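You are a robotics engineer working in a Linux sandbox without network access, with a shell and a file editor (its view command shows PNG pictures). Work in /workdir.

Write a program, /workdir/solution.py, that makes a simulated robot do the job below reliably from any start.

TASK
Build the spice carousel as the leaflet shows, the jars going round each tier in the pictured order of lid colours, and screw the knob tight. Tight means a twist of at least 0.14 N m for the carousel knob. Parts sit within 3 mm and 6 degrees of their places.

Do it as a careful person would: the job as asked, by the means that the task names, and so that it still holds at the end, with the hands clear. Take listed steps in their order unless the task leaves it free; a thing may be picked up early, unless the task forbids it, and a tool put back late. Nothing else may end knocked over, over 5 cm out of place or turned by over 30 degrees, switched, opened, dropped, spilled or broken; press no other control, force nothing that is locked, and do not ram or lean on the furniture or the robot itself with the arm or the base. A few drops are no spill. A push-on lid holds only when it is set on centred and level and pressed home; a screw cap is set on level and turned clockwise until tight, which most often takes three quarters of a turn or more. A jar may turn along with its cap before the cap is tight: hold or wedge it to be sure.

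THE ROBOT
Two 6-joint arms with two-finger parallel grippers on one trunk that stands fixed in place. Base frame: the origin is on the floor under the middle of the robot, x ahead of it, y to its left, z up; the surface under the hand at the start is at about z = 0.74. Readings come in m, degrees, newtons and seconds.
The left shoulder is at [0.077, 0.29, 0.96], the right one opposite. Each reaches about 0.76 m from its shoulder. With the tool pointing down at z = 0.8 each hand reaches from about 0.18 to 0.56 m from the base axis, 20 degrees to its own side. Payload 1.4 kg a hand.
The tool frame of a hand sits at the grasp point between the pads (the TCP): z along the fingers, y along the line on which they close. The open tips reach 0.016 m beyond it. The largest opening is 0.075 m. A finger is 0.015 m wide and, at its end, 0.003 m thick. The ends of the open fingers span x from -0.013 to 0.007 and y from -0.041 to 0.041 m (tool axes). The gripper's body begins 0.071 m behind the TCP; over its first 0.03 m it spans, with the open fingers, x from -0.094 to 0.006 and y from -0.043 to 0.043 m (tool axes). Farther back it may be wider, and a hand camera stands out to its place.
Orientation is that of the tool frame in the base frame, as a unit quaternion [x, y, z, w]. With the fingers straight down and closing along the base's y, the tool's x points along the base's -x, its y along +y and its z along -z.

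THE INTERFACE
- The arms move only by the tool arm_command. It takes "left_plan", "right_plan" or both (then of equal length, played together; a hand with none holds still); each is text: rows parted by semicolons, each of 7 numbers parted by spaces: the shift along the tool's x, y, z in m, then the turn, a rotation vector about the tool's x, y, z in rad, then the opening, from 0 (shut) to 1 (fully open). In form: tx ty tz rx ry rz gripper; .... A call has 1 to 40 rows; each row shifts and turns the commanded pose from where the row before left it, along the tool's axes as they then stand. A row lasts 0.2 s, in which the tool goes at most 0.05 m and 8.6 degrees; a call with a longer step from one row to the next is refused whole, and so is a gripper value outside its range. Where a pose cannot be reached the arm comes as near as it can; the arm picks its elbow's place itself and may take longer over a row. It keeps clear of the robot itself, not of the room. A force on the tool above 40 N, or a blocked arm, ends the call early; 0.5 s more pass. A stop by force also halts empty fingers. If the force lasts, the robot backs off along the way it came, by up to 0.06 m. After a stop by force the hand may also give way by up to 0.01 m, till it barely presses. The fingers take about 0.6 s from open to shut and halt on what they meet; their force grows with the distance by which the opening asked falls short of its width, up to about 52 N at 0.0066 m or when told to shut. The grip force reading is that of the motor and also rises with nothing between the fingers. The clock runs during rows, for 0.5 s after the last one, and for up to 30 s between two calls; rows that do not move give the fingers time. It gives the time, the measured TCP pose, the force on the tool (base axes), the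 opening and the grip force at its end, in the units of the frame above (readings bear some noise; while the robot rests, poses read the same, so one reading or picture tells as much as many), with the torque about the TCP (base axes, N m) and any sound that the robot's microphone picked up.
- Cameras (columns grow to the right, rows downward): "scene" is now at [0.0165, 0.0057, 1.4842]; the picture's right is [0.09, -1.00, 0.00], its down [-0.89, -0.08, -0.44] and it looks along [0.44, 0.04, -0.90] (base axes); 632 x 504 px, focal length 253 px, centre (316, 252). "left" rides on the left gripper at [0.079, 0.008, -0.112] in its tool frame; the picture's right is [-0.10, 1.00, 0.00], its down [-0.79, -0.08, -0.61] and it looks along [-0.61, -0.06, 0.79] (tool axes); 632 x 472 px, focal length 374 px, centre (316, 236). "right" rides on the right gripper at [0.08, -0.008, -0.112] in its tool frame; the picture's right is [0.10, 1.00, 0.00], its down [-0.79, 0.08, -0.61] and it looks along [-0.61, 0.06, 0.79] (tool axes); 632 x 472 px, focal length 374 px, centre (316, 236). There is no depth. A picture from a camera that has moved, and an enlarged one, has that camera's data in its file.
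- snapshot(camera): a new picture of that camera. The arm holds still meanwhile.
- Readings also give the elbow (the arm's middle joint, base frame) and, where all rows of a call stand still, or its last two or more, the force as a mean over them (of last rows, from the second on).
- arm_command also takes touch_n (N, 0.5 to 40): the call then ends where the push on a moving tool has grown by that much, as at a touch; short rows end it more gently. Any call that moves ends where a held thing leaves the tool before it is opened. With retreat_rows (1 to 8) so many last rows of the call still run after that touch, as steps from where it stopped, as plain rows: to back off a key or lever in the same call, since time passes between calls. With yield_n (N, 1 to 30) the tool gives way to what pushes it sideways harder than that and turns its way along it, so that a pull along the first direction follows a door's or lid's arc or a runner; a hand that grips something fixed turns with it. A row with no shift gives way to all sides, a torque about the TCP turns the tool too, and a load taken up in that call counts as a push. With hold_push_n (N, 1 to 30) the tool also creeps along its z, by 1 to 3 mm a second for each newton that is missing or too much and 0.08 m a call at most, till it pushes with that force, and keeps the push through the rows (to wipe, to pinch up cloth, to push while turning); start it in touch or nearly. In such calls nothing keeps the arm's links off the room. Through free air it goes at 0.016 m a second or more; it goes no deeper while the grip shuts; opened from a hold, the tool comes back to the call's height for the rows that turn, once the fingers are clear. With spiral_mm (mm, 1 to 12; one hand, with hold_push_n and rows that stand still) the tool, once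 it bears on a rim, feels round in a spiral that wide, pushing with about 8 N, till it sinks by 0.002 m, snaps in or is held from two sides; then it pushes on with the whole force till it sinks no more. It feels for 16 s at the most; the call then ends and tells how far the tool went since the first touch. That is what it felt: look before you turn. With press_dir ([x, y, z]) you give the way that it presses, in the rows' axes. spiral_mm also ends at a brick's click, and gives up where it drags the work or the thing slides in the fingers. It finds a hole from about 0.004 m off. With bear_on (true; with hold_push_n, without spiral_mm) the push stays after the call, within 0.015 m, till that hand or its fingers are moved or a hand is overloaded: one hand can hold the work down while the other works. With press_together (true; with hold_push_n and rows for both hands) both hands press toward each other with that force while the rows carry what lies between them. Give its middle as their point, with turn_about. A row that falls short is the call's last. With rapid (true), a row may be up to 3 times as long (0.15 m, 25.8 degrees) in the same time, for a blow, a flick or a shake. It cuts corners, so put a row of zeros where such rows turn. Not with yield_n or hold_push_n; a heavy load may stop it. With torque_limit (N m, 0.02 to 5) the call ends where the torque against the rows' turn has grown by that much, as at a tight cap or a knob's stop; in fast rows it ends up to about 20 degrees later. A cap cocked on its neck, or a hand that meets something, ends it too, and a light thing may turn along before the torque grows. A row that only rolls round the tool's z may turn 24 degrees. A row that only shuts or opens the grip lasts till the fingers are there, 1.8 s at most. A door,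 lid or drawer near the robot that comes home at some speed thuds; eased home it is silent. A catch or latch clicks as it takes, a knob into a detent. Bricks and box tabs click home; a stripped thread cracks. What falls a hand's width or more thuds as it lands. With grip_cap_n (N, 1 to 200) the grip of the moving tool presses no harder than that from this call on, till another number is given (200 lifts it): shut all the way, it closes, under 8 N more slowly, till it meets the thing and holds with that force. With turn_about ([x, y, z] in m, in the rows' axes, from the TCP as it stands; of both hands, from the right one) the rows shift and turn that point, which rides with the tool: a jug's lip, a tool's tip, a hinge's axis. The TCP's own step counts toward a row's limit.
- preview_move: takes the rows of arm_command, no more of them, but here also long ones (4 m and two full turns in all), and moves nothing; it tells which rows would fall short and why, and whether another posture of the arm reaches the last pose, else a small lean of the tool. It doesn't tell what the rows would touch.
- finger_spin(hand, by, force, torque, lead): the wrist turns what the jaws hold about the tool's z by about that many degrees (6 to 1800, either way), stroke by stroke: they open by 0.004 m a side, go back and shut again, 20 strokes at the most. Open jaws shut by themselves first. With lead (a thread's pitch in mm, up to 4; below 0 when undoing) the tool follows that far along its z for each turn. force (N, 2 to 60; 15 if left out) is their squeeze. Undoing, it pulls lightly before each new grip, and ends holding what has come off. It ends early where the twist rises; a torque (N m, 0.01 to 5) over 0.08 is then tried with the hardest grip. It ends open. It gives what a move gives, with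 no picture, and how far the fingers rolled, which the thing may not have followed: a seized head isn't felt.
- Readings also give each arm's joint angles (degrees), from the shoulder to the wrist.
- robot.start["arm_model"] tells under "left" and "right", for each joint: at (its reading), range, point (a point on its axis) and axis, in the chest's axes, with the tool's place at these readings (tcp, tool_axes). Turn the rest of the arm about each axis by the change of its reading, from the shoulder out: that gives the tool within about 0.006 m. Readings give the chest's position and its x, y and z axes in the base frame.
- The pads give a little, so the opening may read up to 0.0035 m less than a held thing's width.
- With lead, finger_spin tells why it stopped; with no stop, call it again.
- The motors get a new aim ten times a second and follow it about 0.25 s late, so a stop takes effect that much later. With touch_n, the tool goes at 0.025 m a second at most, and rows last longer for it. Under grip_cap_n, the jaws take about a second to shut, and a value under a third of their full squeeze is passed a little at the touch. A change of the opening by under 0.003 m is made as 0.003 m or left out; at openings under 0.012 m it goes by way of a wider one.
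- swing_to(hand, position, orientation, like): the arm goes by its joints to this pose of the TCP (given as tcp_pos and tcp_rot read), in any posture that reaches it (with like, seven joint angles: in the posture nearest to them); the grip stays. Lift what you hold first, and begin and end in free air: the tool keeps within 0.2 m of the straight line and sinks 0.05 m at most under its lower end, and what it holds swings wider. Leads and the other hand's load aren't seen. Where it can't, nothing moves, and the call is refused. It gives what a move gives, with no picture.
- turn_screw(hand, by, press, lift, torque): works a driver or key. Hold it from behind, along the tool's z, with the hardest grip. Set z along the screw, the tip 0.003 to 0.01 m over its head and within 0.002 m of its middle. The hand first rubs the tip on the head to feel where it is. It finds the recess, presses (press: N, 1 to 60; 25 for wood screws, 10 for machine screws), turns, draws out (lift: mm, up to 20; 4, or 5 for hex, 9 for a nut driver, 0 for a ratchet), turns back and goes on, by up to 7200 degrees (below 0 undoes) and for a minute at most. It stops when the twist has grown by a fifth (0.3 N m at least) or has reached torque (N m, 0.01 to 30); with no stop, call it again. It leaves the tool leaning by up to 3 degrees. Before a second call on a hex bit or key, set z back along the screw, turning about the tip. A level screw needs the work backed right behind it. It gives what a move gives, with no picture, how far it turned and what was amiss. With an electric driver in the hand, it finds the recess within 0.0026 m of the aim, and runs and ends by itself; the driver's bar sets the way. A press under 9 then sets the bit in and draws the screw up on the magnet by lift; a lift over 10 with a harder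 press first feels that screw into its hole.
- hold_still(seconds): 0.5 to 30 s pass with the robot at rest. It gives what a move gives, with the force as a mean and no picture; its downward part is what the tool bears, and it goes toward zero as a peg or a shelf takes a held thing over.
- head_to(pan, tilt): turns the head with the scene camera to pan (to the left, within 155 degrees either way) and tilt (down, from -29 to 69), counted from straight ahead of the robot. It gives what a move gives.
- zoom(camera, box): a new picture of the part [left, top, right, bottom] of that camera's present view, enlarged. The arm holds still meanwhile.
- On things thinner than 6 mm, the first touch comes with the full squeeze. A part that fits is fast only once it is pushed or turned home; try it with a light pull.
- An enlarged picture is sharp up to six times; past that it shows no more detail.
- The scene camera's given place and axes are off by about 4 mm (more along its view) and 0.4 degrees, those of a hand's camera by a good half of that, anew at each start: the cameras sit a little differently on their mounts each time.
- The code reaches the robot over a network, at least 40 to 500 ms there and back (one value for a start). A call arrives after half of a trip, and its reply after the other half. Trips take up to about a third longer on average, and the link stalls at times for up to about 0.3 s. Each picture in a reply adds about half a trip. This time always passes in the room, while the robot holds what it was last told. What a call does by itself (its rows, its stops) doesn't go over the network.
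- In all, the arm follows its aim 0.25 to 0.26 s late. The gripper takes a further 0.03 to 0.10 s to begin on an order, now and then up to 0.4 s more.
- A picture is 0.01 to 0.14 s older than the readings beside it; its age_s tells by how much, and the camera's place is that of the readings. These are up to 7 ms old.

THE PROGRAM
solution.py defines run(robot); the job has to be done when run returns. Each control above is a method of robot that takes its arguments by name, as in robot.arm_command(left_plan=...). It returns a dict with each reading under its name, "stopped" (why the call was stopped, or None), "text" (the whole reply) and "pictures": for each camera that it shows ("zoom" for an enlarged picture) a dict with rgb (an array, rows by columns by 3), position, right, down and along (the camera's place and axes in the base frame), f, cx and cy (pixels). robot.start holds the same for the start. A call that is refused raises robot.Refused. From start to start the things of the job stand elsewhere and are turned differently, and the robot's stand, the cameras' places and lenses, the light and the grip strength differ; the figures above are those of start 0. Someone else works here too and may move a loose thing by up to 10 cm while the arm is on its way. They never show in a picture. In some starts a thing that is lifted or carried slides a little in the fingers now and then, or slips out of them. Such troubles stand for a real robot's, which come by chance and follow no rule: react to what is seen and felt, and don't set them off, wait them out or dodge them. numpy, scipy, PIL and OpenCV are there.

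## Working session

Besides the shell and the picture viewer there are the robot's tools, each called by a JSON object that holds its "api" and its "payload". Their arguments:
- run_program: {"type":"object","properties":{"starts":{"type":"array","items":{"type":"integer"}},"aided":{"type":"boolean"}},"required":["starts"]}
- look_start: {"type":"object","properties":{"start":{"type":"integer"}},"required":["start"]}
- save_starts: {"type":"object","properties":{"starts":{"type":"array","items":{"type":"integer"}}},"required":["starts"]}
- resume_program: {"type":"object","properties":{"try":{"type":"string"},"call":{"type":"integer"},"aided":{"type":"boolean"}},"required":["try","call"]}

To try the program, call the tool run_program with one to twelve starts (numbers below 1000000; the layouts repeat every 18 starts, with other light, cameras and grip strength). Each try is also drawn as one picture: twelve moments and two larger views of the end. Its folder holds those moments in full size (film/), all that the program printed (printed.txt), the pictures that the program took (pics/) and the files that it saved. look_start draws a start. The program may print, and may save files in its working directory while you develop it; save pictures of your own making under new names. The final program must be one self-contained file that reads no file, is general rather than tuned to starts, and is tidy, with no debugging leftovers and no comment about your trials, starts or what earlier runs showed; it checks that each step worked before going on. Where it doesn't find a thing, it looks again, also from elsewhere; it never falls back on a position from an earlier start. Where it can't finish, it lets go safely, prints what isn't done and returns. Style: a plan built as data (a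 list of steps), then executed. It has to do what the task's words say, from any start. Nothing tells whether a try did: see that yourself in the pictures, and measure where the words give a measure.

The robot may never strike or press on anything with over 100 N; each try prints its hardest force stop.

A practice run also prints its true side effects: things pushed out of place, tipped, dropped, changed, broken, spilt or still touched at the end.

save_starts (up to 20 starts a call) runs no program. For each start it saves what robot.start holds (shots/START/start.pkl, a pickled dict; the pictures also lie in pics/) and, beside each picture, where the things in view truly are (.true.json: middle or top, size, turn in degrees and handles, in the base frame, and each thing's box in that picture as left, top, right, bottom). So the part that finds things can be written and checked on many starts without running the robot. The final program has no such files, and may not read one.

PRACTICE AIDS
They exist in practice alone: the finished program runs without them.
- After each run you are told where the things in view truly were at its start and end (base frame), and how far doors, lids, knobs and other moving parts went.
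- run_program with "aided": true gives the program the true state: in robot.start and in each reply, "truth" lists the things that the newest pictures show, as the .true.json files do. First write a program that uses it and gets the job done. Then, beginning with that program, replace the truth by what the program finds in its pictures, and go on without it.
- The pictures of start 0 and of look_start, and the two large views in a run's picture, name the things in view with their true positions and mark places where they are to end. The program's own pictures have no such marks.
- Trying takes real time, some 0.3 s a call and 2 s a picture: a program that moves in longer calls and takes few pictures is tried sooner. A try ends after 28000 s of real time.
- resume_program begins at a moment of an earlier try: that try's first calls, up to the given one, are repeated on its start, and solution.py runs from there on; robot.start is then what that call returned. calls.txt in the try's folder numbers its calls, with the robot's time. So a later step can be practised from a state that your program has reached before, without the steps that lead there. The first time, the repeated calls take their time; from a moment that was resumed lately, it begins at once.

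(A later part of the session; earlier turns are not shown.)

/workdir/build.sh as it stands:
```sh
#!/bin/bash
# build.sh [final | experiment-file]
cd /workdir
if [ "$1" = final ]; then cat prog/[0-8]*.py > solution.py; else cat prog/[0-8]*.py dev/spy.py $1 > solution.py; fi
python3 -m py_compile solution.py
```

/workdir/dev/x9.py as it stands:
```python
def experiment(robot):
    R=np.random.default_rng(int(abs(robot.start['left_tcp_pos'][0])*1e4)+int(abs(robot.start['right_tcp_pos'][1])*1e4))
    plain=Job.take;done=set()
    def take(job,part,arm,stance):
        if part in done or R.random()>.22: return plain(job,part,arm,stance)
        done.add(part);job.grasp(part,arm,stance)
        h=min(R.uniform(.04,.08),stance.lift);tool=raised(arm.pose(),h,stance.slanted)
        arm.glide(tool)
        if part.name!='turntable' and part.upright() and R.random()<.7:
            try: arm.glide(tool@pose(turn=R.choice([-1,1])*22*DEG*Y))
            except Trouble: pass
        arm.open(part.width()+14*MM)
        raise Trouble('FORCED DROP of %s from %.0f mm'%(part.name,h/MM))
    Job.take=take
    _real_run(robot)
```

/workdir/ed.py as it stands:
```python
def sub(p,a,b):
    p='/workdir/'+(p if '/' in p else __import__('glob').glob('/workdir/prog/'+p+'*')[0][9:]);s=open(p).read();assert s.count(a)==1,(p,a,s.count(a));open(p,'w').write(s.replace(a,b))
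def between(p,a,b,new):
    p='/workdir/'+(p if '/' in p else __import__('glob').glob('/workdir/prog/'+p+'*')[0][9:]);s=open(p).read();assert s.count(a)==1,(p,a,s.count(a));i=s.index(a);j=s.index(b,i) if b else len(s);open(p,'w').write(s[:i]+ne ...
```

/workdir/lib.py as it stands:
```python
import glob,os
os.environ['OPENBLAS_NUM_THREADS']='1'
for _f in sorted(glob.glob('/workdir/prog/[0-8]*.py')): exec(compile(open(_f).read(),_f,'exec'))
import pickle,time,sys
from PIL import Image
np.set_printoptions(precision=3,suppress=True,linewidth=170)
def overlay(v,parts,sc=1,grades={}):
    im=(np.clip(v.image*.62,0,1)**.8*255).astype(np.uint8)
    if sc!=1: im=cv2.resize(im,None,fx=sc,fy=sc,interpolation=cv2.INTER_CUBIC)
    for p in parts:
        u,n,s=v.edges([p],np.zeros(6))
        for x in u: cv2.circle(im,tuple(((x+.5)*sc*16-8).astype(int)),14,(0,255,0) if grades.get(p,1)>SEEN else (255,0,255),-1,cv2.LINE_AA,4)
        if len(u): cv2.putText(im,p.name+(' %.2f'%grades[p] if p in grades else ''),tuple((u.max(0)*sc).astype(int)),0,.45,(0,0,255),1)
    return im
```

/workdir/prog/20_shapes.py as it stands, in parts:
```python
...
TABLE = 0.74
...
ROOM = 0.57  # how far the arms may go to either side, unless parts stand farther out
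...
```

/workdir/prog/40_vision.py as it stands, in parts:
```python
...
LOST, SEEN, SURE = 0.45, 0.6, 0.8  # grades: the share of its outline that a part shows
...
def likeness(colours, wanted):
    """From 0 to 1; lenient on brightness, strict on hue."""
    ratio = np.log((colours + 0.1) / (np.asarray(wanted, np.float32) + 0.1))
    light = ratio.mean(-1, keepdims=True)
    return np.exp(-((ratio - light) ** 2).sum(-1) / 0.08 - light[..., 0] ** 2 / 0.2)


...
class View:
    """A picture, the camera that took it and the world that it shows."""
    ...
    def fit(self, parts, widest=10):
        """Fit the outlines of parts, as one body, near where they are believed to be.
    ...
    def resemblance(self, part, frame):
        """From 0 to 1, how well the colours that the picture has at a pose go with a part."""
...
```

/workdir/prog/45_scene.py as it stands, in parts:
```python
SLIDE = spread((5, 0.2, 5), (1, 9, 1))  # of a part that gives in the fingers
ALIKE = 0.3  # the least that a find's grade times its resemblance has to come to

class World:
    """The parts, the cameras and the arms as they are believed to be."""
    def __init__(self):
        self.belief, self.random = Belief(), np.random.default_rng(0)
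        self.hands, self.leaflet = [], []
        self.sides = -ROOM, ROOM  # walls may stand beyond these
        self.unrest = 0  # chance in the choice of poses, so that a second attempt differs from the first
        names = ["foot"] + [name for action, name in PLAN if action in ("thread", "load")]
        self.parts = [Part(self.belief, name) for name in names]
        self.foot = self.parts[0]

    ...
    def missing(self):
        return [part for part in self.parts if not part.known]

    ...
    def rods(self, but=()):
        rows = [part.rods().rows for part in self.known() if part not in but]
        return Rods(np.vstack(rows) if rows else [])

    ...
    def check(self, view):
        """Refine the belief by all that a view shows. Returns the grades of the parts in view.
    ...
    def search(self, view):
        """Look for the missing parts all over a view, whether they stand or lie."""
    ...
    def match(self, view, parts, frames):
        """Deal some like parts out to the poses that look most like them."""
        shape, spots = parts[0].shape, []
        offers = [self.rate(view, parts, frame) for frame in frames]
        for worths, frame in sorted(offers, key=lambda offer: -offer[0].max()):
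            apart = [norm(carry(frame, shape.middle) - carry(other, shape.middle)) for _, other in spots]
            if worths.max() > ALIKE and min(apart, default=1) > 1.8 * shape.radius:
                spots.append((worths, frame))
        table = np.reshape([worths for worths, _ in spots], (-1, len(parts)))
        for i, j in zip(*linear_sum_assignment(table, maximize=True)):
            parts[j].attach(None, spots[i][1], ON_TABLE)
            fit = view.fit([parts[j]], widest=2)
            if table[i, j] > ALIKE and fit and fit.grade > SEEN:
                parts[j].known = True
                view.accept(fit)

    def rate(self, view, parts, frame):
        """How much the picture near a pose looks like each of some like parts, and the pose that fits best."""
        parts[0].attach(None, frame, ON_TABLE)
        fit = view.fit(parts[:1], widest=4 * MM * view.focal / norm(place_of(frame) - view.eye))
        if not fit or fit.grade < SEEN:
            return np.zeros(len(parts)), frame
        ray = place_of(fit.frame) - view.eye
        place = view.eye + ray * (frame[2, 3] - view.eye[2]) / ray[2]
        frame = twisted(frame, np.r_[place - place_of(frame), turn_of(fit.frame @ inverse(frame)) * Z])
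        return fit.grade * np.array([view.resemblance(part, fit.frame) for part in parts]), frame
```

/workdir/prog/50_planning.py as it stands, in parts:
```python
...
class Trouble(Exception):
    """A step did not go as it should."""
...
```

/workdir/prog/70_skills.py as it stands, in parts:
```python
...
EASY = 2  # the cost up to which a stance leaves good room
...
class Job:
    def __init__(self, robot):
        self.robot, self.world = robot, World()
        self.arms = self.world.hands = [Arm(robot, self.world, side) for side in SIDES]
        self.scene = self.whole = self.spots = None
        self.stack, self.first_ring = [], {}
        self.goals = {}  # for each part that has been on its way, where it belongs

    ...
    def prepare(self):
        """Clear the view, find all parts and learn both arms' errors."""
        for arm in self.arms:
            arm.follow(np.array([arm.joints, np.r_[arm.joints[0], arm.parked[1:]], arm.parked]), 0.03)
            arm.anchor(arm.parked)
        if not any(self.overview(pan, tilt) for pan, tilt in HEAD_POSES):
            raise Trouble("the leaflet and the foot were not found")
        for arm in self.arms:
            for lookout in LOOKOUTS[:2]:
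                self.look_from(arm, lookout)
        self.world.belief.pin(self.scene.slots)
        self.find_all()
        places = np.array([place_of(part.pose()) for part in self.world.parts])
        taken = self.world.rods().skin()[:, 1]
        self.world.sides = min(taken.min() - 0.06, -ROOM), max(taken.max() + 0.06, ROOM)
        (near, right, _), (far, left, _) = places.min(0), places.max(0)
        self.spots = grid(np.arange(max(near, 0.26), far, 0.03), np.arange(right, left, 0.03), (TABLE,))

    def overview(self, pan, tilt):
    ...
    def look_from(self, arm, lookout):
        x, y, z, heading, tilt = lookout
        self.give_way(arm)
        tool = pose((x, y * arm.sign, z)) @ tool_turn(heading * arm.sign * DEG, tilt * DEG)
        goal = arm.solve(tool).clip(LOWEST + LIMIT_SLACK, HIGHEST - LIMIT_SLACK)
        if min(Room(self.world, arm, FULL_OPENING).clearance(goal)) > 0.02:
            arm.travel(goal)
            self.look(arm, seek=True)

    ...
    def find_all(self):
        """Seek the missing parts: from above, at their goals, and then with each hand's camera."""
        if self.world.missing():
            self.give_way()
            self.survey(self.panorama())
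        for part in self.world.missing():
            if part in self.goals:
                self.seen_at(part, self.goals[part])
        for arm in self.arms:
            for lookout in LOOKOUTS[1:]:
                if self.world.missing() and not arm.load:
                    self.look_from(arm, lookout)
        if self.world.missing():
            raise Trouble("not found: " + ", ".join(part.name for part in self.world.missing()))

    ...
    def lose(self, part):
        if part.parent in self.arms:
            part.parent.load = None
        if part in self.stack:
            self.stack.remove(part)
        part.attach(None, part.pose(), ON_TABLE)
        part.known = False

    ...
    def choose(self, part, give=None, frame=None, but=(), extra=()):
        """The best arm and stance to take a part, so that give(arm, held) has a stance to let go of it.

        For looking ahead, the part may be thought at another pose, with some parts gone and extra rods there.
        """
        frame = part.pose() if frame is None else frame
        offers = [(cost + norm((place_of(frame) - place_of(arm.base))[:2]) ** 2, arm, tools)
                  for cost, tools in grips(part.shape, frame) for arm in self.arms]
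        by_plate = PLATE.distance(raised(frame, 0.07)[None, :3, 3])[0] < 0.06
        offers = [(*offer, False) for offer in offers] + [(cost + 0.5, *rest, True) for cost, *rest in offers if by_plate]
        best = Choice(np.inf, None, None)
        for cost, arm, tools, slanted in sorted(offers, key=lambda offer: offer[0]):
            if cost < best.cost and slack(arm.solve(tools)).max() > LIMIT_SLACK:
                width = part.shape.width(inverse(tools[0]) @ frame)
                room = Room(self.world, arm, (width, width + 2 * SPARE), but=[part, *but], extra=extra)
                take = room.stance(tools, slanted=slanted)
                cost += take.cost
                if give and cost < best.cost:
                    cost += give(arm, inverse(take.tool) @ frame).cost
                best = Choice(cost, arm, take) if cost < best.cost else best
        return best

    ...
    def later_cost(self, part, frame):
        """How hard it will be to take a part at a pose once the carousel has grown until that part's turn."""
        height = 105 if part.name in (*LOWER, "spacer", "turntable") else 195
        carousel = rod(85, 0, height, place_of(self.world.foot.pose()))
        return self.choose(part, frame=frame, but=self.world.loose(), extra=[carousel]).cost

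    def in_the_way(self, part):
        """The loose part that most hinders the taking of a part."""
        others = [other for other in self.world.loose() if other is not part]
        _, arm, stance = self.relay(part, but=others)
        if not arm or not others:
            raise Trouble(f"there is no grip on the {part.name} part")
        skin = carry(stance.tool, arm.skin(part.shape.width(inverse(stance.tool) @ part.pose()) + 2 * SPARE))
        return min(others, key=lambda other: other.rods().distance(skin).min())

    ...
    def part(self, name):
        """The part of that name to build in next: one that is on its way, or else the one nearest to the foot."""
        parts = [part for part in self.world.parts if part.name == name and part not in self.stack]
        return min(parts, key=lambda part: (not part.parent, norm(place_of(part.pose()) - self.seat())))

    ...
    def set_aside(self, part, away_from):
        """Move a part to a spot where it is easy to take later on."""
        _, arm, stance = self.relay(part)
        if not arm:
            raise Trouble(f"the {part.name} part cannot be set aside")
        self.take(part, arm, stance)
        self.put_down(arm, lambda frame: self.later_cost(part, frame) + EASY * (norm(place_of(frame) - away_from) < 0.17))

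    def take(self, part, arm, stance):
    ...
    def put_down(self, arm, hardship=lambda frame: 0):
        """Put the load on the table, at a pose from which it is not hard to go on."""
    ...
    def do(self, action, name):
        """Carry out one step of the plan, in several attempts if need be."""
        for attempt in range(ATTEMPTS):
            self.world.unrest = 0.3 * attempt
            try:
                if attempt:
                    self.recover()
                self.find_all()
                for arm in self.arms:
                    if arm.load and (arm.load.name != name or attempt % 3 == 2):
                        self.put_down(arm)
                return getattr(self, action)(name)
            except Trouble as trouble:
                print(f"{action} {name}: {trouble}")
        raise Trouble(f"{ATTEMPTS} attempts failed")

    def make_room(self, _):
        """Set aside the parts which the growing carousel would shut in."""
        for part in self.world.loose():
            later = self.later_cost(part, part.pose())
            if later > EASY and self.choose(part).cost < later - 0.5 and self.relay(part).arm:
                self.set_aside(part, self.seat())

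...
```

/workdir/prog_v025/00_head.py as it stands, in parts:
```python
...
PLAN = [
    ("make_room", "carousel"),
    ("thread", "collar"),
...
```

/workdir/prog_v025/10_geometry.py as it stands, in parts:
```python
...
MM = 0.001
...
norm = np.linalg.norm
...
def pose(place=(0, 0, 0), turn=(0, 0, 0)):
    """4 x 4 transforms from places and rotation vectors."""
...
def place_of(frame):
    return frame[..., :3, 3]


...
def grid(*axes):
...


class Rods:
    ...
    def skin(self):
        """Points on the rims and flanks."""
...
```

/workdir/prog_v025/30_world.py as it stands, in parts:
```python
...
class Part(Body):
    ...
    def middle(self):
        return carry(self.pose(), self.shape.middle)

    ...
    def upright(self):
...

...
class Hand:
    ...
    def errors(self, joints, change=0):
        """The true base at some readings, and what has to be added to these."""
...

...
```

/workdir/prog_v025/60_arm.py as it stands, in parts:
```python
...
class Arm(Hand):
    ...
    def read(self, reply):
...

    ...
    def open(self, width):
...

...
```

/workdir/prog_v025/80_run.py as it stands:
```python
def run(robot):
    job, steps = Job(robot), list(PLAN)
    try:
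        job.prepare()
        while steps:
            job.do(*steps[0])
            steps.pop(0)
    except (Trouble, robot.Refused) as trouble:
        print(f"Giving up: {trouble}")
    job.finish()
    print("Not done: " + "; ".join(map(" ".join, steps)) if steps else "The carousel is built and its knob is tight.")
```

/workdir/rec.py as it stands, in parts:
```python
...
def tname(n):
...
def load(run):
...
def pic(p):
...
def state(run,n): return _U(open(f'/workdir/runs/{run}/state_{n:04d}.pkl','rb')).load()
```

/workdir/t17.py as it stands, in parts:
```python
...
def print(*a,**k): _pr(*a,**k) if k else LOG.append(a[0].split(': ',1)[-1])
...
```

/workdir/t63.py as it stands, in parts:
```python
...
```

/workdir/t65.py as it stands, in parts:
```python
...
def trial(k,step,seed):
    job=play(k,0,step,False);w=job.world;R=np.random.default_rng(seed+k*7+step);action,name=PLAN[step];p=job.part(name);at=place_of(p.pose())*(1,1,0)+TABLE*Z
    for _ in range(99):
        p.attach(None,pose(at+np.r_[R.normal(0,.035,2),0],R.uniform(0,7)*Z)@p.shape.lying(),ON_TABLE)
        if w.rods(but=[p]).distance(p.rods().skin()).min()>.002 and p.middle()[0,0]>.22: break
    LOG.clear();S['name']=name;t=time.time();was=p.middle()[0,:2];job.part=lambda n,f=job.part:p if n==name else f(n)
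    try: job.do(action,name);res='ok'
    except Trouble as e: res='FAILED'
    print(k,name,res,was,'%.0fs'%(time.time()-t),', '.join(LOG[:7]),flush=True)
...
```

```bash
cd /workdir && (python t67.py 024_start60 024_start62 024_start63 024_start64 024_start65 024_start66 024_start67 024_start70 > /tmp/c.txt 2>&1 &) ; timeout 570 python t67.py 024_start71 025_start72 025_start73 025_start74 025_start75 025_start76 025_start77 025_start83; cat /tmp/c.txt; tail -1 /tmp/a.txt
```

```text
024_start71 193
025_start72 221
025_start73 201
025_start74 269
025_start75 252
025_start76 230
025_start77 233
025_start83 227
024_start60 209
024_start62 196
024_start63 210
024_start64 233
024_start65 235
024_start66 247
024_start67 205
17 | 0 | 65s | carousel  15s: collar r 0.2 t-10 h40 l90, put standing [ 0.35 -0.26] | green [ 0.209 -0.058] 15s: 
```

```bash
cd /workdir && cat > t68.py <<'E'
exec(open('rec.py').read())
import glob
D=[d for f in sorted(glob.glob('/tmp/rate_0*.pkl')) for d in pickle.load(open(f,'rb')) if d['grade']>SEEN]
for d in D:
    d['w']=d['grade']*d['res'];r=d['ring']
    d['tab']=(likeness(r,(1,1,1))>.3).mean() if len(r) else 0
from collections import defaultdict
G=defaultdict(list)
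for d in D: G[d['run'],d['n'],d['name']].append(d)
T=defaultdict(list);F=defaultdict(list)
for k,ds in G.items():
    t=[d for d in ds if d['d']<.006 and d['up']==d['trueup']]
    f=[d for d in ds if d['d']>.03]
    if t: b=max(t,key=lambda d:d['w']);T[b['kind'],b['up']].append(b)
    for up in (True,False):
        g=[d for d in f if d['up']==up]
        if g: b=max(g,key=lambda d:d['w']);F[b['kind'],up].append(b)
fmt=lambda d:'%s/%d %s w%.2f g%.2f r%.2f n%d tab%.2f (%.2f %.2f)'%(d['run'][-2:],d['n'],d['name'],d['w'],d['grade'],d['res'],d['count'],d['tab'],*d['m'][:2])
if __name__=='__main__':
  for k in T:
    w=np.array([d['w'] for d in T[k]]);print('TRUE',k,len(w),np.percentile(w,[0,1,5,25,50]),'tab',np.percentile([d['tab'] for d in T[k]],[0,1,5,25]))
    for d in sorted(T[k],key=lambda d:d['w'])[:5]: print('   ',fmt(d))
  for k in F:
    w=np.array([d['w'] for d in F[k]]);print('FALSE',k,len(w),[(t,int((w>t).sum())) for t in (.3,.4,.5,.6,.7,.8)])
    for d in sorted(F[k],key=lambda d:-d['w'])[:12]: print('   ',fmt(d))
E
python t68.py
```

```text
TRUE ('pano', np.True_) 238 [0.592 0.722 0.805 0.867 0.904] tab [0.375 0.5   0.889 1.   ]
    71/15 yellow w0.59 g0.95 r0.62 n75 tab1.00 (0.21 0.14)
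    83/15 spacer w0.67 g0.81 r0.83 n27 tab0.38 (0.19 0.10)
    72/15 yellow w0.71 g0.95 r0.75 n72 tab0.89 (0.20 0.20)
    62/15 grey w0.74 g0.85 r0.87 n89 tab1.00 (0.38 0.01)
    62/15 orange w0.77 g0.94 r0.82 n88 tab1.00 (0.31 -0.05)
TRUE ('pano', np.False_) 17 [0.    0.125 0.627 0.857 0.869] tab [0.864 0.864 0.864 1.   ]
    73/15 knob w0.00 g1.00 r0.00 n35 tab1.00 (0.18 -0.20)
    63/15 knob w0.78 g0.96 r0.81 n58 tab1.00 (0.21 -0.30)
    76/15 knob w0.80 g0.88 r0.90 n98 tab1.00 (0.30 0.05)
    77/15 knob w0.83 g0.97 r0.86 n71 tab1.00 (0.57 0.03)
    72/15 knob w0.86 g0.93 r0.93 n91 tab0.95 (0.38 0.09)
TRUE ('hand', np.True_) 305 [0.    0.    0.    0.777 0.865] tab [0.    0.32  0.944 1.   ]
    56/26 orange w0.00 g0.97 r0.00 n34 tab1.00 (0.64 -0.04)
    60/21 black w0.00 g0.87 r0.00 n20 tab1.00 (0.24 -0.07)
    63/21 orange w0.00 g0.93 r0.00 n27 tab1.00 (0.25 -0.19)
    63/21 red w0.00 g0.94 r0.00 n14 tab1.00 (0.33 0.13)
    64/29 pink w0.00 g0.94 r0.00 n27 tab1.00 (0.24 0.09)
TRUE ('hand', np.False_) 22 [0.    0.    0.018 0.736 0.811] tab [0.81  0.813 0.829 1.   ]
    67/29 knob w0.00 g0.99 r0.00 n37 tab1.00 (0.38 -0.02)
    71/21 knob w0.00 g0.69 r0.00 n24 tab1.00 (0.22 -0.34)
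    63/29 knob w0.36 g0.73 r0.50 n24 tab1.00 (0.20 -0.30)
    72/29 knob w0.73 g0.83 r0.87 n52 tab1.00 (0.38 0.09)
    64/21 knob w0.73 g0.96 r0.76 n44 tab1.00 (0.26 -0.08)
FALSE ('pano', False) 8 [(0.3, 8), (0.4, 6), (0.5, 4), (0.6, 1), (0.7, 0), (0.8, 0)]
    65/15 teal w0.61 g0.64 r0.95 n84 tab0.85 (0.41 -0.14)
    83/15 spacer w0.60 g0.64 r0.93 n52 tab0.64 (0.23 0.08)
    56/15 black w0.59 g0.61 r0.97 n86 tab0.90 (0.69 -0.17)
    67/15 brown w0.58 g0.65 r0.88 n67 tab0.54 (0.20 0.02)
    60/15 green w0.44 g0.68 r0.64 n80 tab0.50 (0.76 -0.45)
    70/15 green w0.41 g0.62 r0.66 n64 tab0.80 (0.79 -0.53)
    65/15 spacer w0.38 g0.70 r0.54 n47 tab0.77 (0.71 -0.42)
    73/15 spacer w0.34 g0.71 r0.48 n48 tab0.77 (0.72 -0.42)
FALSE ('hand', False) 163 [(0.3, 128), (0.4, 105), (0.5, 74), (0.6, 32), (0.7, 7), (0.8, 1)]
    67/29 collar w0.92 g0.94 r0.98 n17 tab1.00 (0.36 -0.02)
    60/29 yellow w0.78 g0.87 r0.90 n13 tab0.75 (0.34 0.46)
    74/26 black w0.76 g0.77 r0.98 n26 tab0.62 (0.70 -0.13)
    62/26 grey w0.74 g0.83 r0.89 n25 tab1.00 (0.70 0.07)
    65/29 brown w0.71 g0.91 r0.79 n12 tab1.00 (0.30 0.42)
    67/18 red w0.71 g0.74 r0.97 n15 tab1.00 (0.39 0.02)
    77/26 collar w0.70 g0.72 r0.98 n12 tab0.94 (0.57 0.01)
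    64/29 spacer w0.70 g0.75 r0.92 n24 tab0.73 (0.16 -0.11)
    71/26 spacer w0.69 g0.70 r0.98 n16 tab0.82 (0.48 0.04)
    74/26 orange w0.68 g0.84 r0.82 n18 tab0.70 (0.69 -0.02)
    56/26 orange w0.68 g0.88 r0.77 n21 tab0.70 (0.68 -0.03)
    56/18 black w0.68 g0.80 r0.85 n21 tab0.67 (0.70 -0.20)
FALSE ('hand', True) 64 [(0.3, 28), (0.4, 17), (0.5, 10), (0.6, 2), (0.7, 1), (0.8, 0)]
    71/29 brown w0.72 g0.80 r0.90 n33 tab1.00 (0.28 0.29)
    56/26 red w0.68 g0.81 r0.84 n30 tab1.00 (0.67 0.17)
    72/26 knob w0.59 g0.70 r0.84 n20 tab0.20 (0.59 0.04)
    67/26 black w0.56 g0.63 r0.88 n29 tab1.00 (0.57 -0.32)
    67/26 knob w0.55 g0.82 r0.67 n17 tab1.00 (0.59 -0.33)
    64/21 brown w0.55 g0.65 r0.85 n18 tab1.00 (0.36 -0.16)
    63/18 white w0.55 g0.61 r0.90 n33 tab1.00 (0.70 0.38)
    63/18 red w0.53 g0.75 r0.71 n31 tab1.00 (0.72 0.39)
    73/26 grey w0.52 g0.71 r0.73 n49 tab0.92 (0.73 -0.43)
    66/26 grey w0.50 g0.61 r0.82 n23 tab0.90 (0.80 -0.44)
    66/21 knob w0.48 g0.65 r0.75 n15 tab1.00 (0.35 -0.27)
    74/21 black w0.45 g0.62 r0.73 n54 tab0.00 (0.24 0.12)
FALSE ('pano', True) 23 [(0.3, 20), (0.4, 18), (0.5, 8), (0.6, 1), (0.7, 0), (0.8, 0)]
    70/15 knob w0.65 g0.68 r0.95 n30 tab1.00 (0.62 0.03)
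    70/15 grey w0.60 g0.72 r0.82 n74 tab0.50 (0.77 -0.57)
    65/15 knob w0.58 g0.68 r0.85 n30 tab1.00 (0.56 -0.06)
    64/15 grey w0.57 g0.69 r0.84 n82 tab0.58 (0.77 -0.57)
    66/15 grey w0.54 g0.67 r0.81 n76 tab0.63 (0.77 -0.47)
    63/15 green w0.52 g0.76 r0.68 n72 tab0.84 (0.70 -0.53)
    70/15 green w0.52 g0.76 r0.68 n73 tab0.79 (0.75 -0.53)
    76/15 green w0.52 g0.72 r0.72 n83 tab0.84 (0.75 -0.48)
    83/15 green w0.48 g0.73 r0.66 n63 tab0.84 (0.70 -0.42)
    72/15 green w0.47 g0.69 r0.68 n78 tab0.84 (0.70 -0.48)
    60/15 green w0.47 g0.67 r0.70 n86 tab0.84 (0.70 -0.43)
    65/15 green w0.46 g0.71 r0.65 n82 tab0.84 (0.71 -0.43)
```

```bash
cd /workdir && cat > t69.py <<'E'
__name__='x';exec(open('t68.py').read())
def ev(q,label,ths):
    T=defaultdict(list);F=defaultdict(list)
    for k,ds in G.items():
        t=[q(d) for d in ds if d['d']<.006 and d['up']==d['trueup'] and d['res']>0];f=[q(d) for d in ds if d['d']>.03]
        if t:T[ds[0]['kind']].append(max(t))
        if f:F[ds[0]['kind']].append(max(f))
    print(label,' | '.join('%.2f: miss p%d/%d h%d/%d false p%d h%d'%(th,sum(np.array(T['pano'])<=th),len(T['pano']),sum(np.array(T['hand'])<=th),len(T['hand']),sum(np.array(F['pano'])>th),sum(np.array(F['hand'])>th)) for th in ths))
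ev(lambda d:d['w'],'w',(.6,.65,.7,.75))
for k in (.5,1,1.5): ev(lambda d:(d['grade']-k/d['count']**.5)*d['res'],'k%.1f'%k,np.array([.6,.65,.7,.75])-.12*k)
for k in (2,4,6): ev(lambda d:(d['grade']-k/d['count'])*d['res'],'n%.1f'%k,np.array([.6,.65,.7,.75])-.02*k)
for k in (2,4): ev(lambda d:(d['grade']-k/d['count'])**2*d['res'],'sq n%.1f'%k,np.array([.45,.5,.55,.6])-.02*k)
for k in (2,4): ev(lambda d:(d['grade']-k/d['count'])**3*d['res'],'cub n%.1f'%k,np.array([.35,.4,.45,.5])-.02*k)
for nm in ('collar','spacer','knob','white'):
    print(nm,[ (round(max(d['grade'] for d in t),2),t[0]['count']) for k,ds in G.items() if k[2]==nm and k[1]==15 for t in [[d for d in ds if d['d']<.006 and d['up']==d['trueup']]] if t])
E
python t69.py | sed 's/np.float64//g'
```

```text
w 0.60: miss p1/254 h12/303 false p2 h34 | 0.65: miss p1/254 h15/303 false p0 h24 | 0.70: miss p2/254 h25/303 false p0 h8 | 0.75: miss p4/254 h46/303 false p0 h3
k0.5 0.54: miss p0/254 h11/303 false p3 h30 | 0.59: miss p1/254 h14/303 false p0 h13 | 0.64: miss p2/254 h25/303 false p0 h5 | 0.69: miss p3/254 h45/303 false p0 h1
k1.0 0.48: miss p0/254 h10/303 false p4 h22 | 0.53: miss p2/254 h16/303 false p0 h5 | 0.58: miss p2/254 h25/303 false p0 h1 | 0.63: miss p4/254 h45/303 false p0 h1
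k1.5 0.42: miss p0/254 h9/303 false p4 h13 | 0.47: miss p1/254 h17/303 false p0 h3 | 0.52: miss p2/254 h26/303 false p0 h1 | 0.57: miss p3/254 h48/303 false p0 h0
n2.0 0.56: miss p0/254 h11/303 false p5 h26 | 0.61: miss p1/254 h15/303 false p0 h11 | 0.66: miss p2/254 h25/303 false p0 h4 | 0.71: miss p3/254 h43/303 false p0 h1
n4.0 0.52: miss p0/254 h11/303 false p6 h18 | 0.57: miss p2/254 h16/303 false p0 h7 | 0.62: miss p2/254 h25/303 false p0 h1 | 0.67: miss p2/254 h39/303 false p0 h1
n6.0 0.48: miss p0/254 h13/303 false p6 h13 | 0.53: miss p1/254 h18/303 false p1 h6 | 0.58: miss p2/254 h28/303 false p0 h0 | 0.63: miss p3/254 h43/303 false p0 h0
sq n2.0 0.41: miss p0/254 h7/303 false p0 h16 | 0.46: miss p1/254 h8/303 false p0 h6 | 0.51: miss p1/254 h16/303 false p0 h2 | 0.56: miss p2/254 h24/303 false p0 h1
sq n4.0 0.37: miss p1/254 h9/303 false p0 h7 | 0.42: miss p1/254 h12/303 false p0 h2 | 0.47: miss p1/254 h23/303 false p0 h1 | 0.52: miss p3/254 h31/303 false p0 h0
cub n2.0 0.31: miss p0/254 h6/303 false p0 h13 | 0.36: miss p1/254 h7/303 false p0 h4 | 0.41: miss p1/254 h13/303 false p0 h1 | 0.46: miss p1/254 h22/303 false p0 h1
cub n4.0 0.27: miss p1/254 h8/303 false p0 h4 | 0.32: miss p1/254 h13/303 false p0 h1 | 0.37: miss p1/254 h19/303 false p0 h0 | 0.42: miss p2/254 h36/303 false p0 h0
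collar [((0.95), 48), ((0.92), 47), ((0.98), 43), ((0.94), 44), ((0.93), 50), ((0.96), 47), ((0.98), 37), ((1.0), 42), ((0.97), 45), ((0.98), 49), ((0.93), 46), ((0.96), 52), ((0.97), 45), ((0.96), 44), ((0.94), 50), ((0.96), 40), ((1.0), 38)]
spacer [((1.0), 55), ((0.98), 57), ((1.0), 53), ((1.0), 50), ((0.98), 57), ((0.87), 34), ((0.99), 50), ((1.0), 50), ((1.0), 44), ((1.0), 56), ((1.0), 53), ((0.97), 57), ((1.0), 55), ((1.0), 49), ((1.0), 56), ((1.0), 47), ((0.81), 27)]
knob [((0.97), 96), ((0.94), 107), ((0.96), 87), ((0.97), 58), ((0.9), 108), ((0.96), 95), ((0.97), 72), ((0.95), 87), ((0.99), 85), ((0.97), 96), ((0.93), 91), ((1.0), 35), ((0.95), 97), ((0.95), 90), ((0.88), 98), ((0.97), 71), ((0.95), 79)]
white [((0.94), 92), ((0.9), 95), ((0.84), 88), ((0.95), 83), ((0.94), 99), ((0.91), 90), ((0.9), 86), ((0.97), 83), ((0.9), 85), ((0.95), 93), ((0.88), 88), ((0.94), 98), ((0.91), 92), ((0.96), 84), ((0.94), 98), ((0.96), 74), ((0.97), 70)]
```

```bash
cd /workdir && python - <<'E'
from ed import *
sub('45','''ALIKE = 0.3  # the least that a find's grade times its resemblance has to come to''','''WORTH = 0.3  # the least that a find has to be worth, from 0 to 1''')
sub('45','''        names = ["foot"]''','''        self.bar = WORTH  # it is lowered while searches come to nothing
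        names = ["foot"]''')
sub('45','worths.max() > ALIKE','worths.max() > self.bar')
sub('45','table[i, j] > ALIKE','table[i, j] > self.bar')
sub('45','''        return fit.grade * np.array([view.resemblance(part, fit.frame) for part in parts]), frame''',
'''        sureness = (fit.grade - 4 / fit.count) ** 3  # a short outline fits by chance more easily
        return sureness * np.array([view.resemblance(part, fit.frame) for part in parts]), frame''')
sub('70','''        self.find_all()
        places = np.array([place_of(part.pose()) for part in self.world.parts])
        taken = self.world.rods().skin()[:, 1]
        self.world.sides = min(taken.min() - 0.06, -ROOM), max(taken.max() + 0.06, ROOM)
        (near, right, _), (far, left, _) = places.min(0), places.max(0)
        self.spots = grid(np.arange(max(near, 0.26), far, 0.03), np.arange(right, left, 0.03), (TABLE,))
''','')
sub('70','"""Clear the view, find all parts and learn both arms\' errors."""','"""Clear the view, seek the parts and learn both arms\' errors."""')
sub('70','''    def make_room(self, _):''','''    def take_stock(self, _):
        """Note how far the parts are spread: that much of the table is surely there to use."""
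        places = np.array([place_of(part.pose()) for part in self.world.parts])
        taken = self.world.rods().skin()[:, 1]
        self.world.sides = min(taken.min() - 0.06, -ROOM), max(taken.max() + 0.06, ROOM)
        (near, right, _), (far, left, _) = places.min(0), places.max(0)
        self.spots = grid(np.arange(max(near, 0.26), far, 0.03), np.arange(right, left, 0.03), (TABLE,))

    def make_room(self, _):''')
sub('00','''    ("make_room", "carousel"),''','''    ("take_stock", "parts"),
    ("make_room", "carousel"),''')
sub('70','''        x, y, z, heading, tilt = lookout
''','''        x, y, z, heading, tilt = self.world.random.normal(lookout, self.world.unrest * np.array([0.03, 0.05, 0, 15, 5]))
''')
sub('70','''        if self.world.missing():
            raise Trouble("not found: "''','''        self.world.bar = 0.75 * self.world.bar if self.world.missing() else WORTH
        if self.world.missing():
            raise Trouble("not found: "''')
sub('70','''        if not arm or not others:
            raise''','''        if not arm or not others:
            self.lose(part)
            raise''')
E
cat > t70.py <<'E'
# replay every later panorama search
import sys,re,glob
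runs=sys.argv[1:]
exec(open('rec.py').read())
for run in runs:
    lines=open(f'runs/{run}/dev.txt').read().split('\n');R=None
    for i,l in enumerate(lines):
        m=re.match(r"#(\d+) search found (\[.*\]) missing (\[.*\])",l)
        if not m or int(m[1])<31: continue
        R=R or {n:(name,k,r) for n,name,k,r in load(run)};n=int(m[1])
        if not all(R.get(n-j,[0])[0]=='zoom' for j in range(8)): continue
        names=[x[0] for x in eval(m[2])]+eval(m[3])
        s=max([x for x in (int(f[-8:-4]) for f in glob.glob(f'runs/{run}/state_*.pkl')) if x<n],default=0)
        if not s: continue
        job=state(run,s);w=job.world;w.bar=WORTH
        for a in job.arms: a.read([R[q][2] for q in R if q<=n and 'left_tcp_pos' in R[q][2]][-1])
        tiles=[[pic(R[n-7+4*j+i][2]['pictures']['zoom']) for i in range(4)] for j in range(2)]
        ps=[job.part(x) for x in names if [p for p in w.parts if p.name==x and p not in job.stack]]
        for p in ps: job.lose(p)
        v=View(w,job.scene,{**tiles[0][0],'rgb':np.vstack([np.hstack([t['rgb'] for t in row]) for row in tiles])});w.check(v)
        best={};_rate=World.rate
        def rate(w,view,parts,frame):
            r=_rate(w,view,parts,frame)
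            for p,x in zip(parts,r[0]): best[p.name]=max(best.get(p.name,0),x)
            return r
        World.rate=rate;w.search(v);World.rate=_rate
        T=[t for q in range(n-7,n+1) for t in R[q][2].get('truth',[])]
        for p in ps:
            d=min([norm(p.middle()[0]-t['centre']) for t in T if tname(t['name'])==p.name],default=9)
            print(run[-2:],n,p.name,p.known,'up' if p.upright() else 'lying','w%.2f'%best.get(p.name,0),'d%.0f'%(d/MM),end=' | ',flush=True)
        if run.endswith('86') and n>60: break
    print()
E
(timeout 500 python t70.py $(ls runs | grep -E '^025_') > /tmp/a.txt 2>&1 &); timeout 500 python t63.py 024_start60 024_start63 024_start65 024_start71 025_start73 025_start83 025_start72 024_start62; sleep 20; cat /tmp/a.txt
```

```text
024_start60 12s missing [] bad []
024_start63 11s missing ['collar'] bad []
024_start65 11s missing [] bad []
024_start71 12s missing [] bad []
025_start73 11s missing ['knob'] bad []
025_start83 10s missing ['spacer'] bad []
025_start72 10s missing [] bad [('turntable', 5, np.True_), ('turntable', 4, np.True_)]
024_start62 10s missing [] bad [('knob', 5, np.False_)]
72 262 purple True up w0.76 d3 | 72 283 turntable True up w0.86 d2 | 72 354 knob True lying w0.55 d9000 | 
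73 216 red True up w0.60 d1 | 73 293 turntable True up w0.91 d0 | 73 368 knob True lying w0.70 d9000 | 73 674 grey True up w0.67 d9000 | 73 691 grey True up w0.53 d9000 | 73 761 purple True up w0.76 d1 | 
74 298 turntable True up w0.95 d3 | 
75 167 yellow True up w0.57 d2 | 75 235 red True up w0.76 d1 | 75 286 spacer True lying w0.79 d2 | 
76 252 green True up w0.65 d0 | 76 298 blue True up w0.81 d1 | 76 319 turntable True up w0.89 d1 | 76 391 knob True lying w0.59 d9000 | 76 604 purple True up w0.57 d1 | 
77 158 brown True up w0.78 d1 | 77 318 turntable True up w0.89 d0 | 77 549 grey True up w0.72 d9000 | 77 620 purple True up w0.72 d1 | 77 716 green True up w0.68 d1 | 
79 189 red True up w0.71 d2 | 79 235 red True lying w0.65 d2 | 79 337 collar True up w0.68 d2 | 79 589 purple True up w0.82 d2 | 79 621 teal True up w0.81 d2 | 79 656 blue True up w0.75 d2 | 
83 140 black True up w0.61 d4 | 83 157 black True up w0.66 d4 | 83 219 yellow True up w0.73 d4 | 83 254 pink True up w0.70 d9000 | 83 294 red True up w0.70 d4 | 83 607 pink True up w0.74 d9000 | 
86 50 collar True lying w0.71 d1 | 86 92 collar True lying w0.70 d1 | 
87 169 yellow True up w0.60 d1 | 87 215 orange True up w0.78 d1 | 87 316 turntable True up w0.94 d2 | 87 361 collar True up w0.58 d9000 | 
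```

```bash
cd /workdir && ./build.sh final && awk 'length>120 {print FILENAME": "FNR": "length}' prog/*.py; python -m pyflakes solution.py 2>&1 | head; python - <<'E'
import re,ast
src=open('/workdir/solution.py').read()
names=set(re.findall(r'def (\w+)',src))|set(re.findall(r'^\s*([A-Z_]{3,})\b.*=',src,re.M))|set(re.findall(r'self\.(\w+)',src))
print([n for n in names if len(re.findall(r'\b'+n+r'\b',src))<2])
E
cat prog/10_geometry.py
```

```text
prog/70_skills.py: 183: 122
prog/70_skills.py: 325: 122
python3.13: No module named pyflakes
['run']

# ---------------------------------------------------------------------------- geometry

MM = 0.001
DEG = np.pi / 180
X, Y, Z = np.eye(3)
inverse = np.linalg.inv
norm = np.linalg.norm
outer = np.multiply.outer


def pose(place=(0, 0, 0), turn=(0, 0, 0)):
    """4 x 4 transforms from places and rotation vectors."""
    place, turn = np.broadcast_arrays(np.asarray(place, float), np.asarray(turn, float))
    frame = np.zeros(place.shape[:-1] + (4, 4))
    rotation = Rotation.from_rotvec(turn.reshape(-1, 3).copy()).as_matrix()
    frame[..., :3, :3] = rotation.reshape(place.shape + (3,))
    frame[..., :3, 3] = place
    frame[..., 3, 3] = 1
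    return frame


def place_of(frame):
    return frame[..., :3, 3]


def turn_of(frame):
    return Rotation.from_matrix(frame[..., :3, :3]).as_rotvec()


def carry(frame, points):
    """Points given in a frame, in that frame's parent."""
    return points @ frame[..., :3, :3].swapaxes(-1, -2) + frame[..., None, :3, 3]


def twisted(frame, twist):
    """A frame shifted by twist[:3] and turned about its own origin by twist[3:]."""
    return pose(place_of(frame) + twist[..., :3], twist[..., 3:]) @ pose(-place_of(frame)) @ frame


def raised(frame, height, slanted=False):
    """A frame moved up by a height: straight, or slanted along its own z."""
    way = frame[..., :3, 2] / frame[..., 2:3, 2] if slanted else Z
    return pose(np.asarray(height)[..., None] * way) @ frame


def bearing(vector):
    return np.arctan2(vector[..., 1], vector[..., 0])


def wrapped(angle, lowest):
    return (angle - lowest) % (2 * np.pi) + lowest


def circle(count):
    angles = np.arange(count) * 2 * np.pi / count
    return outer(np.cos(angles), X) + outer(np.sin(angles), Y)


def grid(*axes):
    return np.stack(np.meshgrid(*axes, indexing="ij"), -1).reshape(-1, len(axes))


class Rods:
    """Solid cylinders, each a row of: one end (3), the other end (3), the radius."""

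    def __init__(self, rows):
        self.rows = np.reshape(rows, (-1, 7))
        self.start, self.radius = self.rows[:, :3], self.rows[:, 6]
        span = self.rows[:, 3:6] - self.start
        self.length = norm(span, axis=1)
        self.axis = span / self.length[:, None]

    def moved(self, frame):
        ends = carry(frame, self.rows[:, :6].reshape(-1, 3)).reshape(-1, 6)
        return Rods(np.c_[ends, self.radius])

    def _split(self, points):
        """Each point's height along each rod, and its squared distance from the axis."""
        along = points @ self.axis.T - (self.start * self.axis).sum(1)
        whole = (points**2).sum(1)[:, None] - 2 * points @ self.start.T + (self.start**2).sum(1)
        return along, np.maximum(whole - along**2, 0)

    def distance(self, points):
        along, across = self._split(points)
        side = np.sqrt(across) - self.radius
        end = np.maximum(-along, along - self.length)
        gaps = np.where((side > 0) & (end > 0), np.hypot(side, end), np.maximum(side, end))
        return gaps.min(1, initial=1.0)

    def hides(self, points, eye, pad):
        ray = eye - points
        along, across = self._split(points)
        rise = ray @ self.axis.T + 1e-12
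        square = (ray**2).sum(1)[:, None] - rise**2 + 1e-12
        mixed = (points * ray).sum(1)[:, None] - ray @ self.start.T - along * rise
        low, high = np.sort([(-pad - along) / rise, (self.length + pad - along) / rise], 0)
        low = np.maximum(low, 2 * pad / norm(ray, axis=1)[:, None])
        high = np.minimum(high, 1)
        share = np.clip(-mixed / square, low, high)
        nearest = across + share * (2 * mixed + share * square)
        return ((high > low) & (nearest < (self.radius + pad) ** 2)).any(1)

    def skin(self):
        """Points on the rims and flanks."""
        rings = []
        for start, axis, length, radius in zip(self.start, self.axis, self.length, self.radius):
            across = np.linalg.svd(axis[None])[2][1:]
            ring = radius * circle(8 + int(radius / (4 * MM)))[:, :2] @ across
            rings += [start + h * axis + ring for h in np.linspace(0, length, 2 + int(length / 0.02))]
        return np.vstack(rings)


class Block:
    """A convex solid, kept as its faces' planes."""

    def __init__(self, planes):
        self.planes = planes

    @classmethod
    def around(cls, corners):
        return cls(np.unique(ConvexHull(corners).equations.round(7), axis=0))

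    def moved(self, frame):
        return Block(self.planes @ inverse(frame))

    def distance(self, points):
        return (points @ self.planes[:, :3].T + self.planes[:, 3]).max(1)

    def hides(self, points, eye, pad):
        ray = eye - points
        height = points @ self.planes[:, :3].T + self.planes[:, 3] - pad
        rise = ray @ self.planes[:, :3].T + 1e-12
        enter = np.where(rise < 0, -height / rise, 0).max(1)
        leave = np.where(rise > 0, -height / rise, 1).min(1)
        return np.maximum(enter, 0) < np.minimum(leave, 1)


def hull_skin(corners, step=9 * MM):
    """Points about a step apart on the convex hull of some corners."""
    points = [corners]
    for face in corners[ConvexHull(corners).simplices]:
        count = 2 + int(2 * np.ptp(face, axis=0).max() / step)
        shares = grid(*[np.linspace(0, 1, count)] * 2)
        points.append(face[0] + shares[shares.sum(1) < 1.001] @ (face[1:] - face[0]))
    points = np.vstack(points)
    kept = np.unique(np.rint(points / step), axis=0, return_index=True)[1]
    return np.vstack([corners, points[kept]])
```

```bash
cd /workdir && python - <<'E'
from ed import *
sub('70','''        offers = [(*offer, False) for offer in offers] + [(cost + 0.5, *rest, True) for cost, *rest in offers if by_plate]
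''','''        slants = [(cost + 0.5, arm, tools, True) for cost, arm, tools, _ in offers if by_plate]
''')
sub('70','''** 2, arm, tools)
''','''** 2, arm, tools, False)
''')
sub('70','in sorted(offers, key=lambda offer: offer[0]):\n            if cost < best.cost','in sorted(offers + slants, key=lambda offer: offer[0]):\n            if cost < best.cost')
sub('70','''        self.take(part, arm, stance)
        self.put_down(arm, lambda frame: self.later_cost(part, frame) + EASY * (norm(place_of(frame) - away_from) < 0.17))
''','''
        def hardship(frame):
            return self.later_cost(part, frame) + EASY * (norm(place_of(frame) - away_from) < 0.17)

        self.take(part, arm, stance)
        self.put_down(arm, hardship)
''')
sub('70','''        self.stack, self.first_ring = [], {}
''','''        self.mishaps = Trouble, robot.Refused, np.linalg.LinAlgError
        self.stack, self.first_ring = [], {}
''')
sub('70','''            except Trouble as trouble:
                print(f"{action}''','''            except self.mishaps as trouble:
                print(f"{action}''')
sub('70','''            except Trouble as trouble:
                print(f"Clearing''','''            except self.mishaps as trouble:
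                print(f"Clearing''')
sub('80','except (Trouble, robot.Refused) as trouble:','except job.mishaps as trouble:')
E
awk 'length>120 {print FILENAME": "FNR": "length}' prog/*.py; sed -i 's/job=play(k,0,step,False)/job=play(k,0,step,False)/' t65.py; timeout 300 python t17.py 0 5 11 | cut -c1-250; ./build.sh dev/x9.py
```

```text
5 | 0 | 31s
11 | 0 | 49s | carousel  13s: knob l 0.4 t-20 h-73 l90, put standing [0.44 0.36]
```

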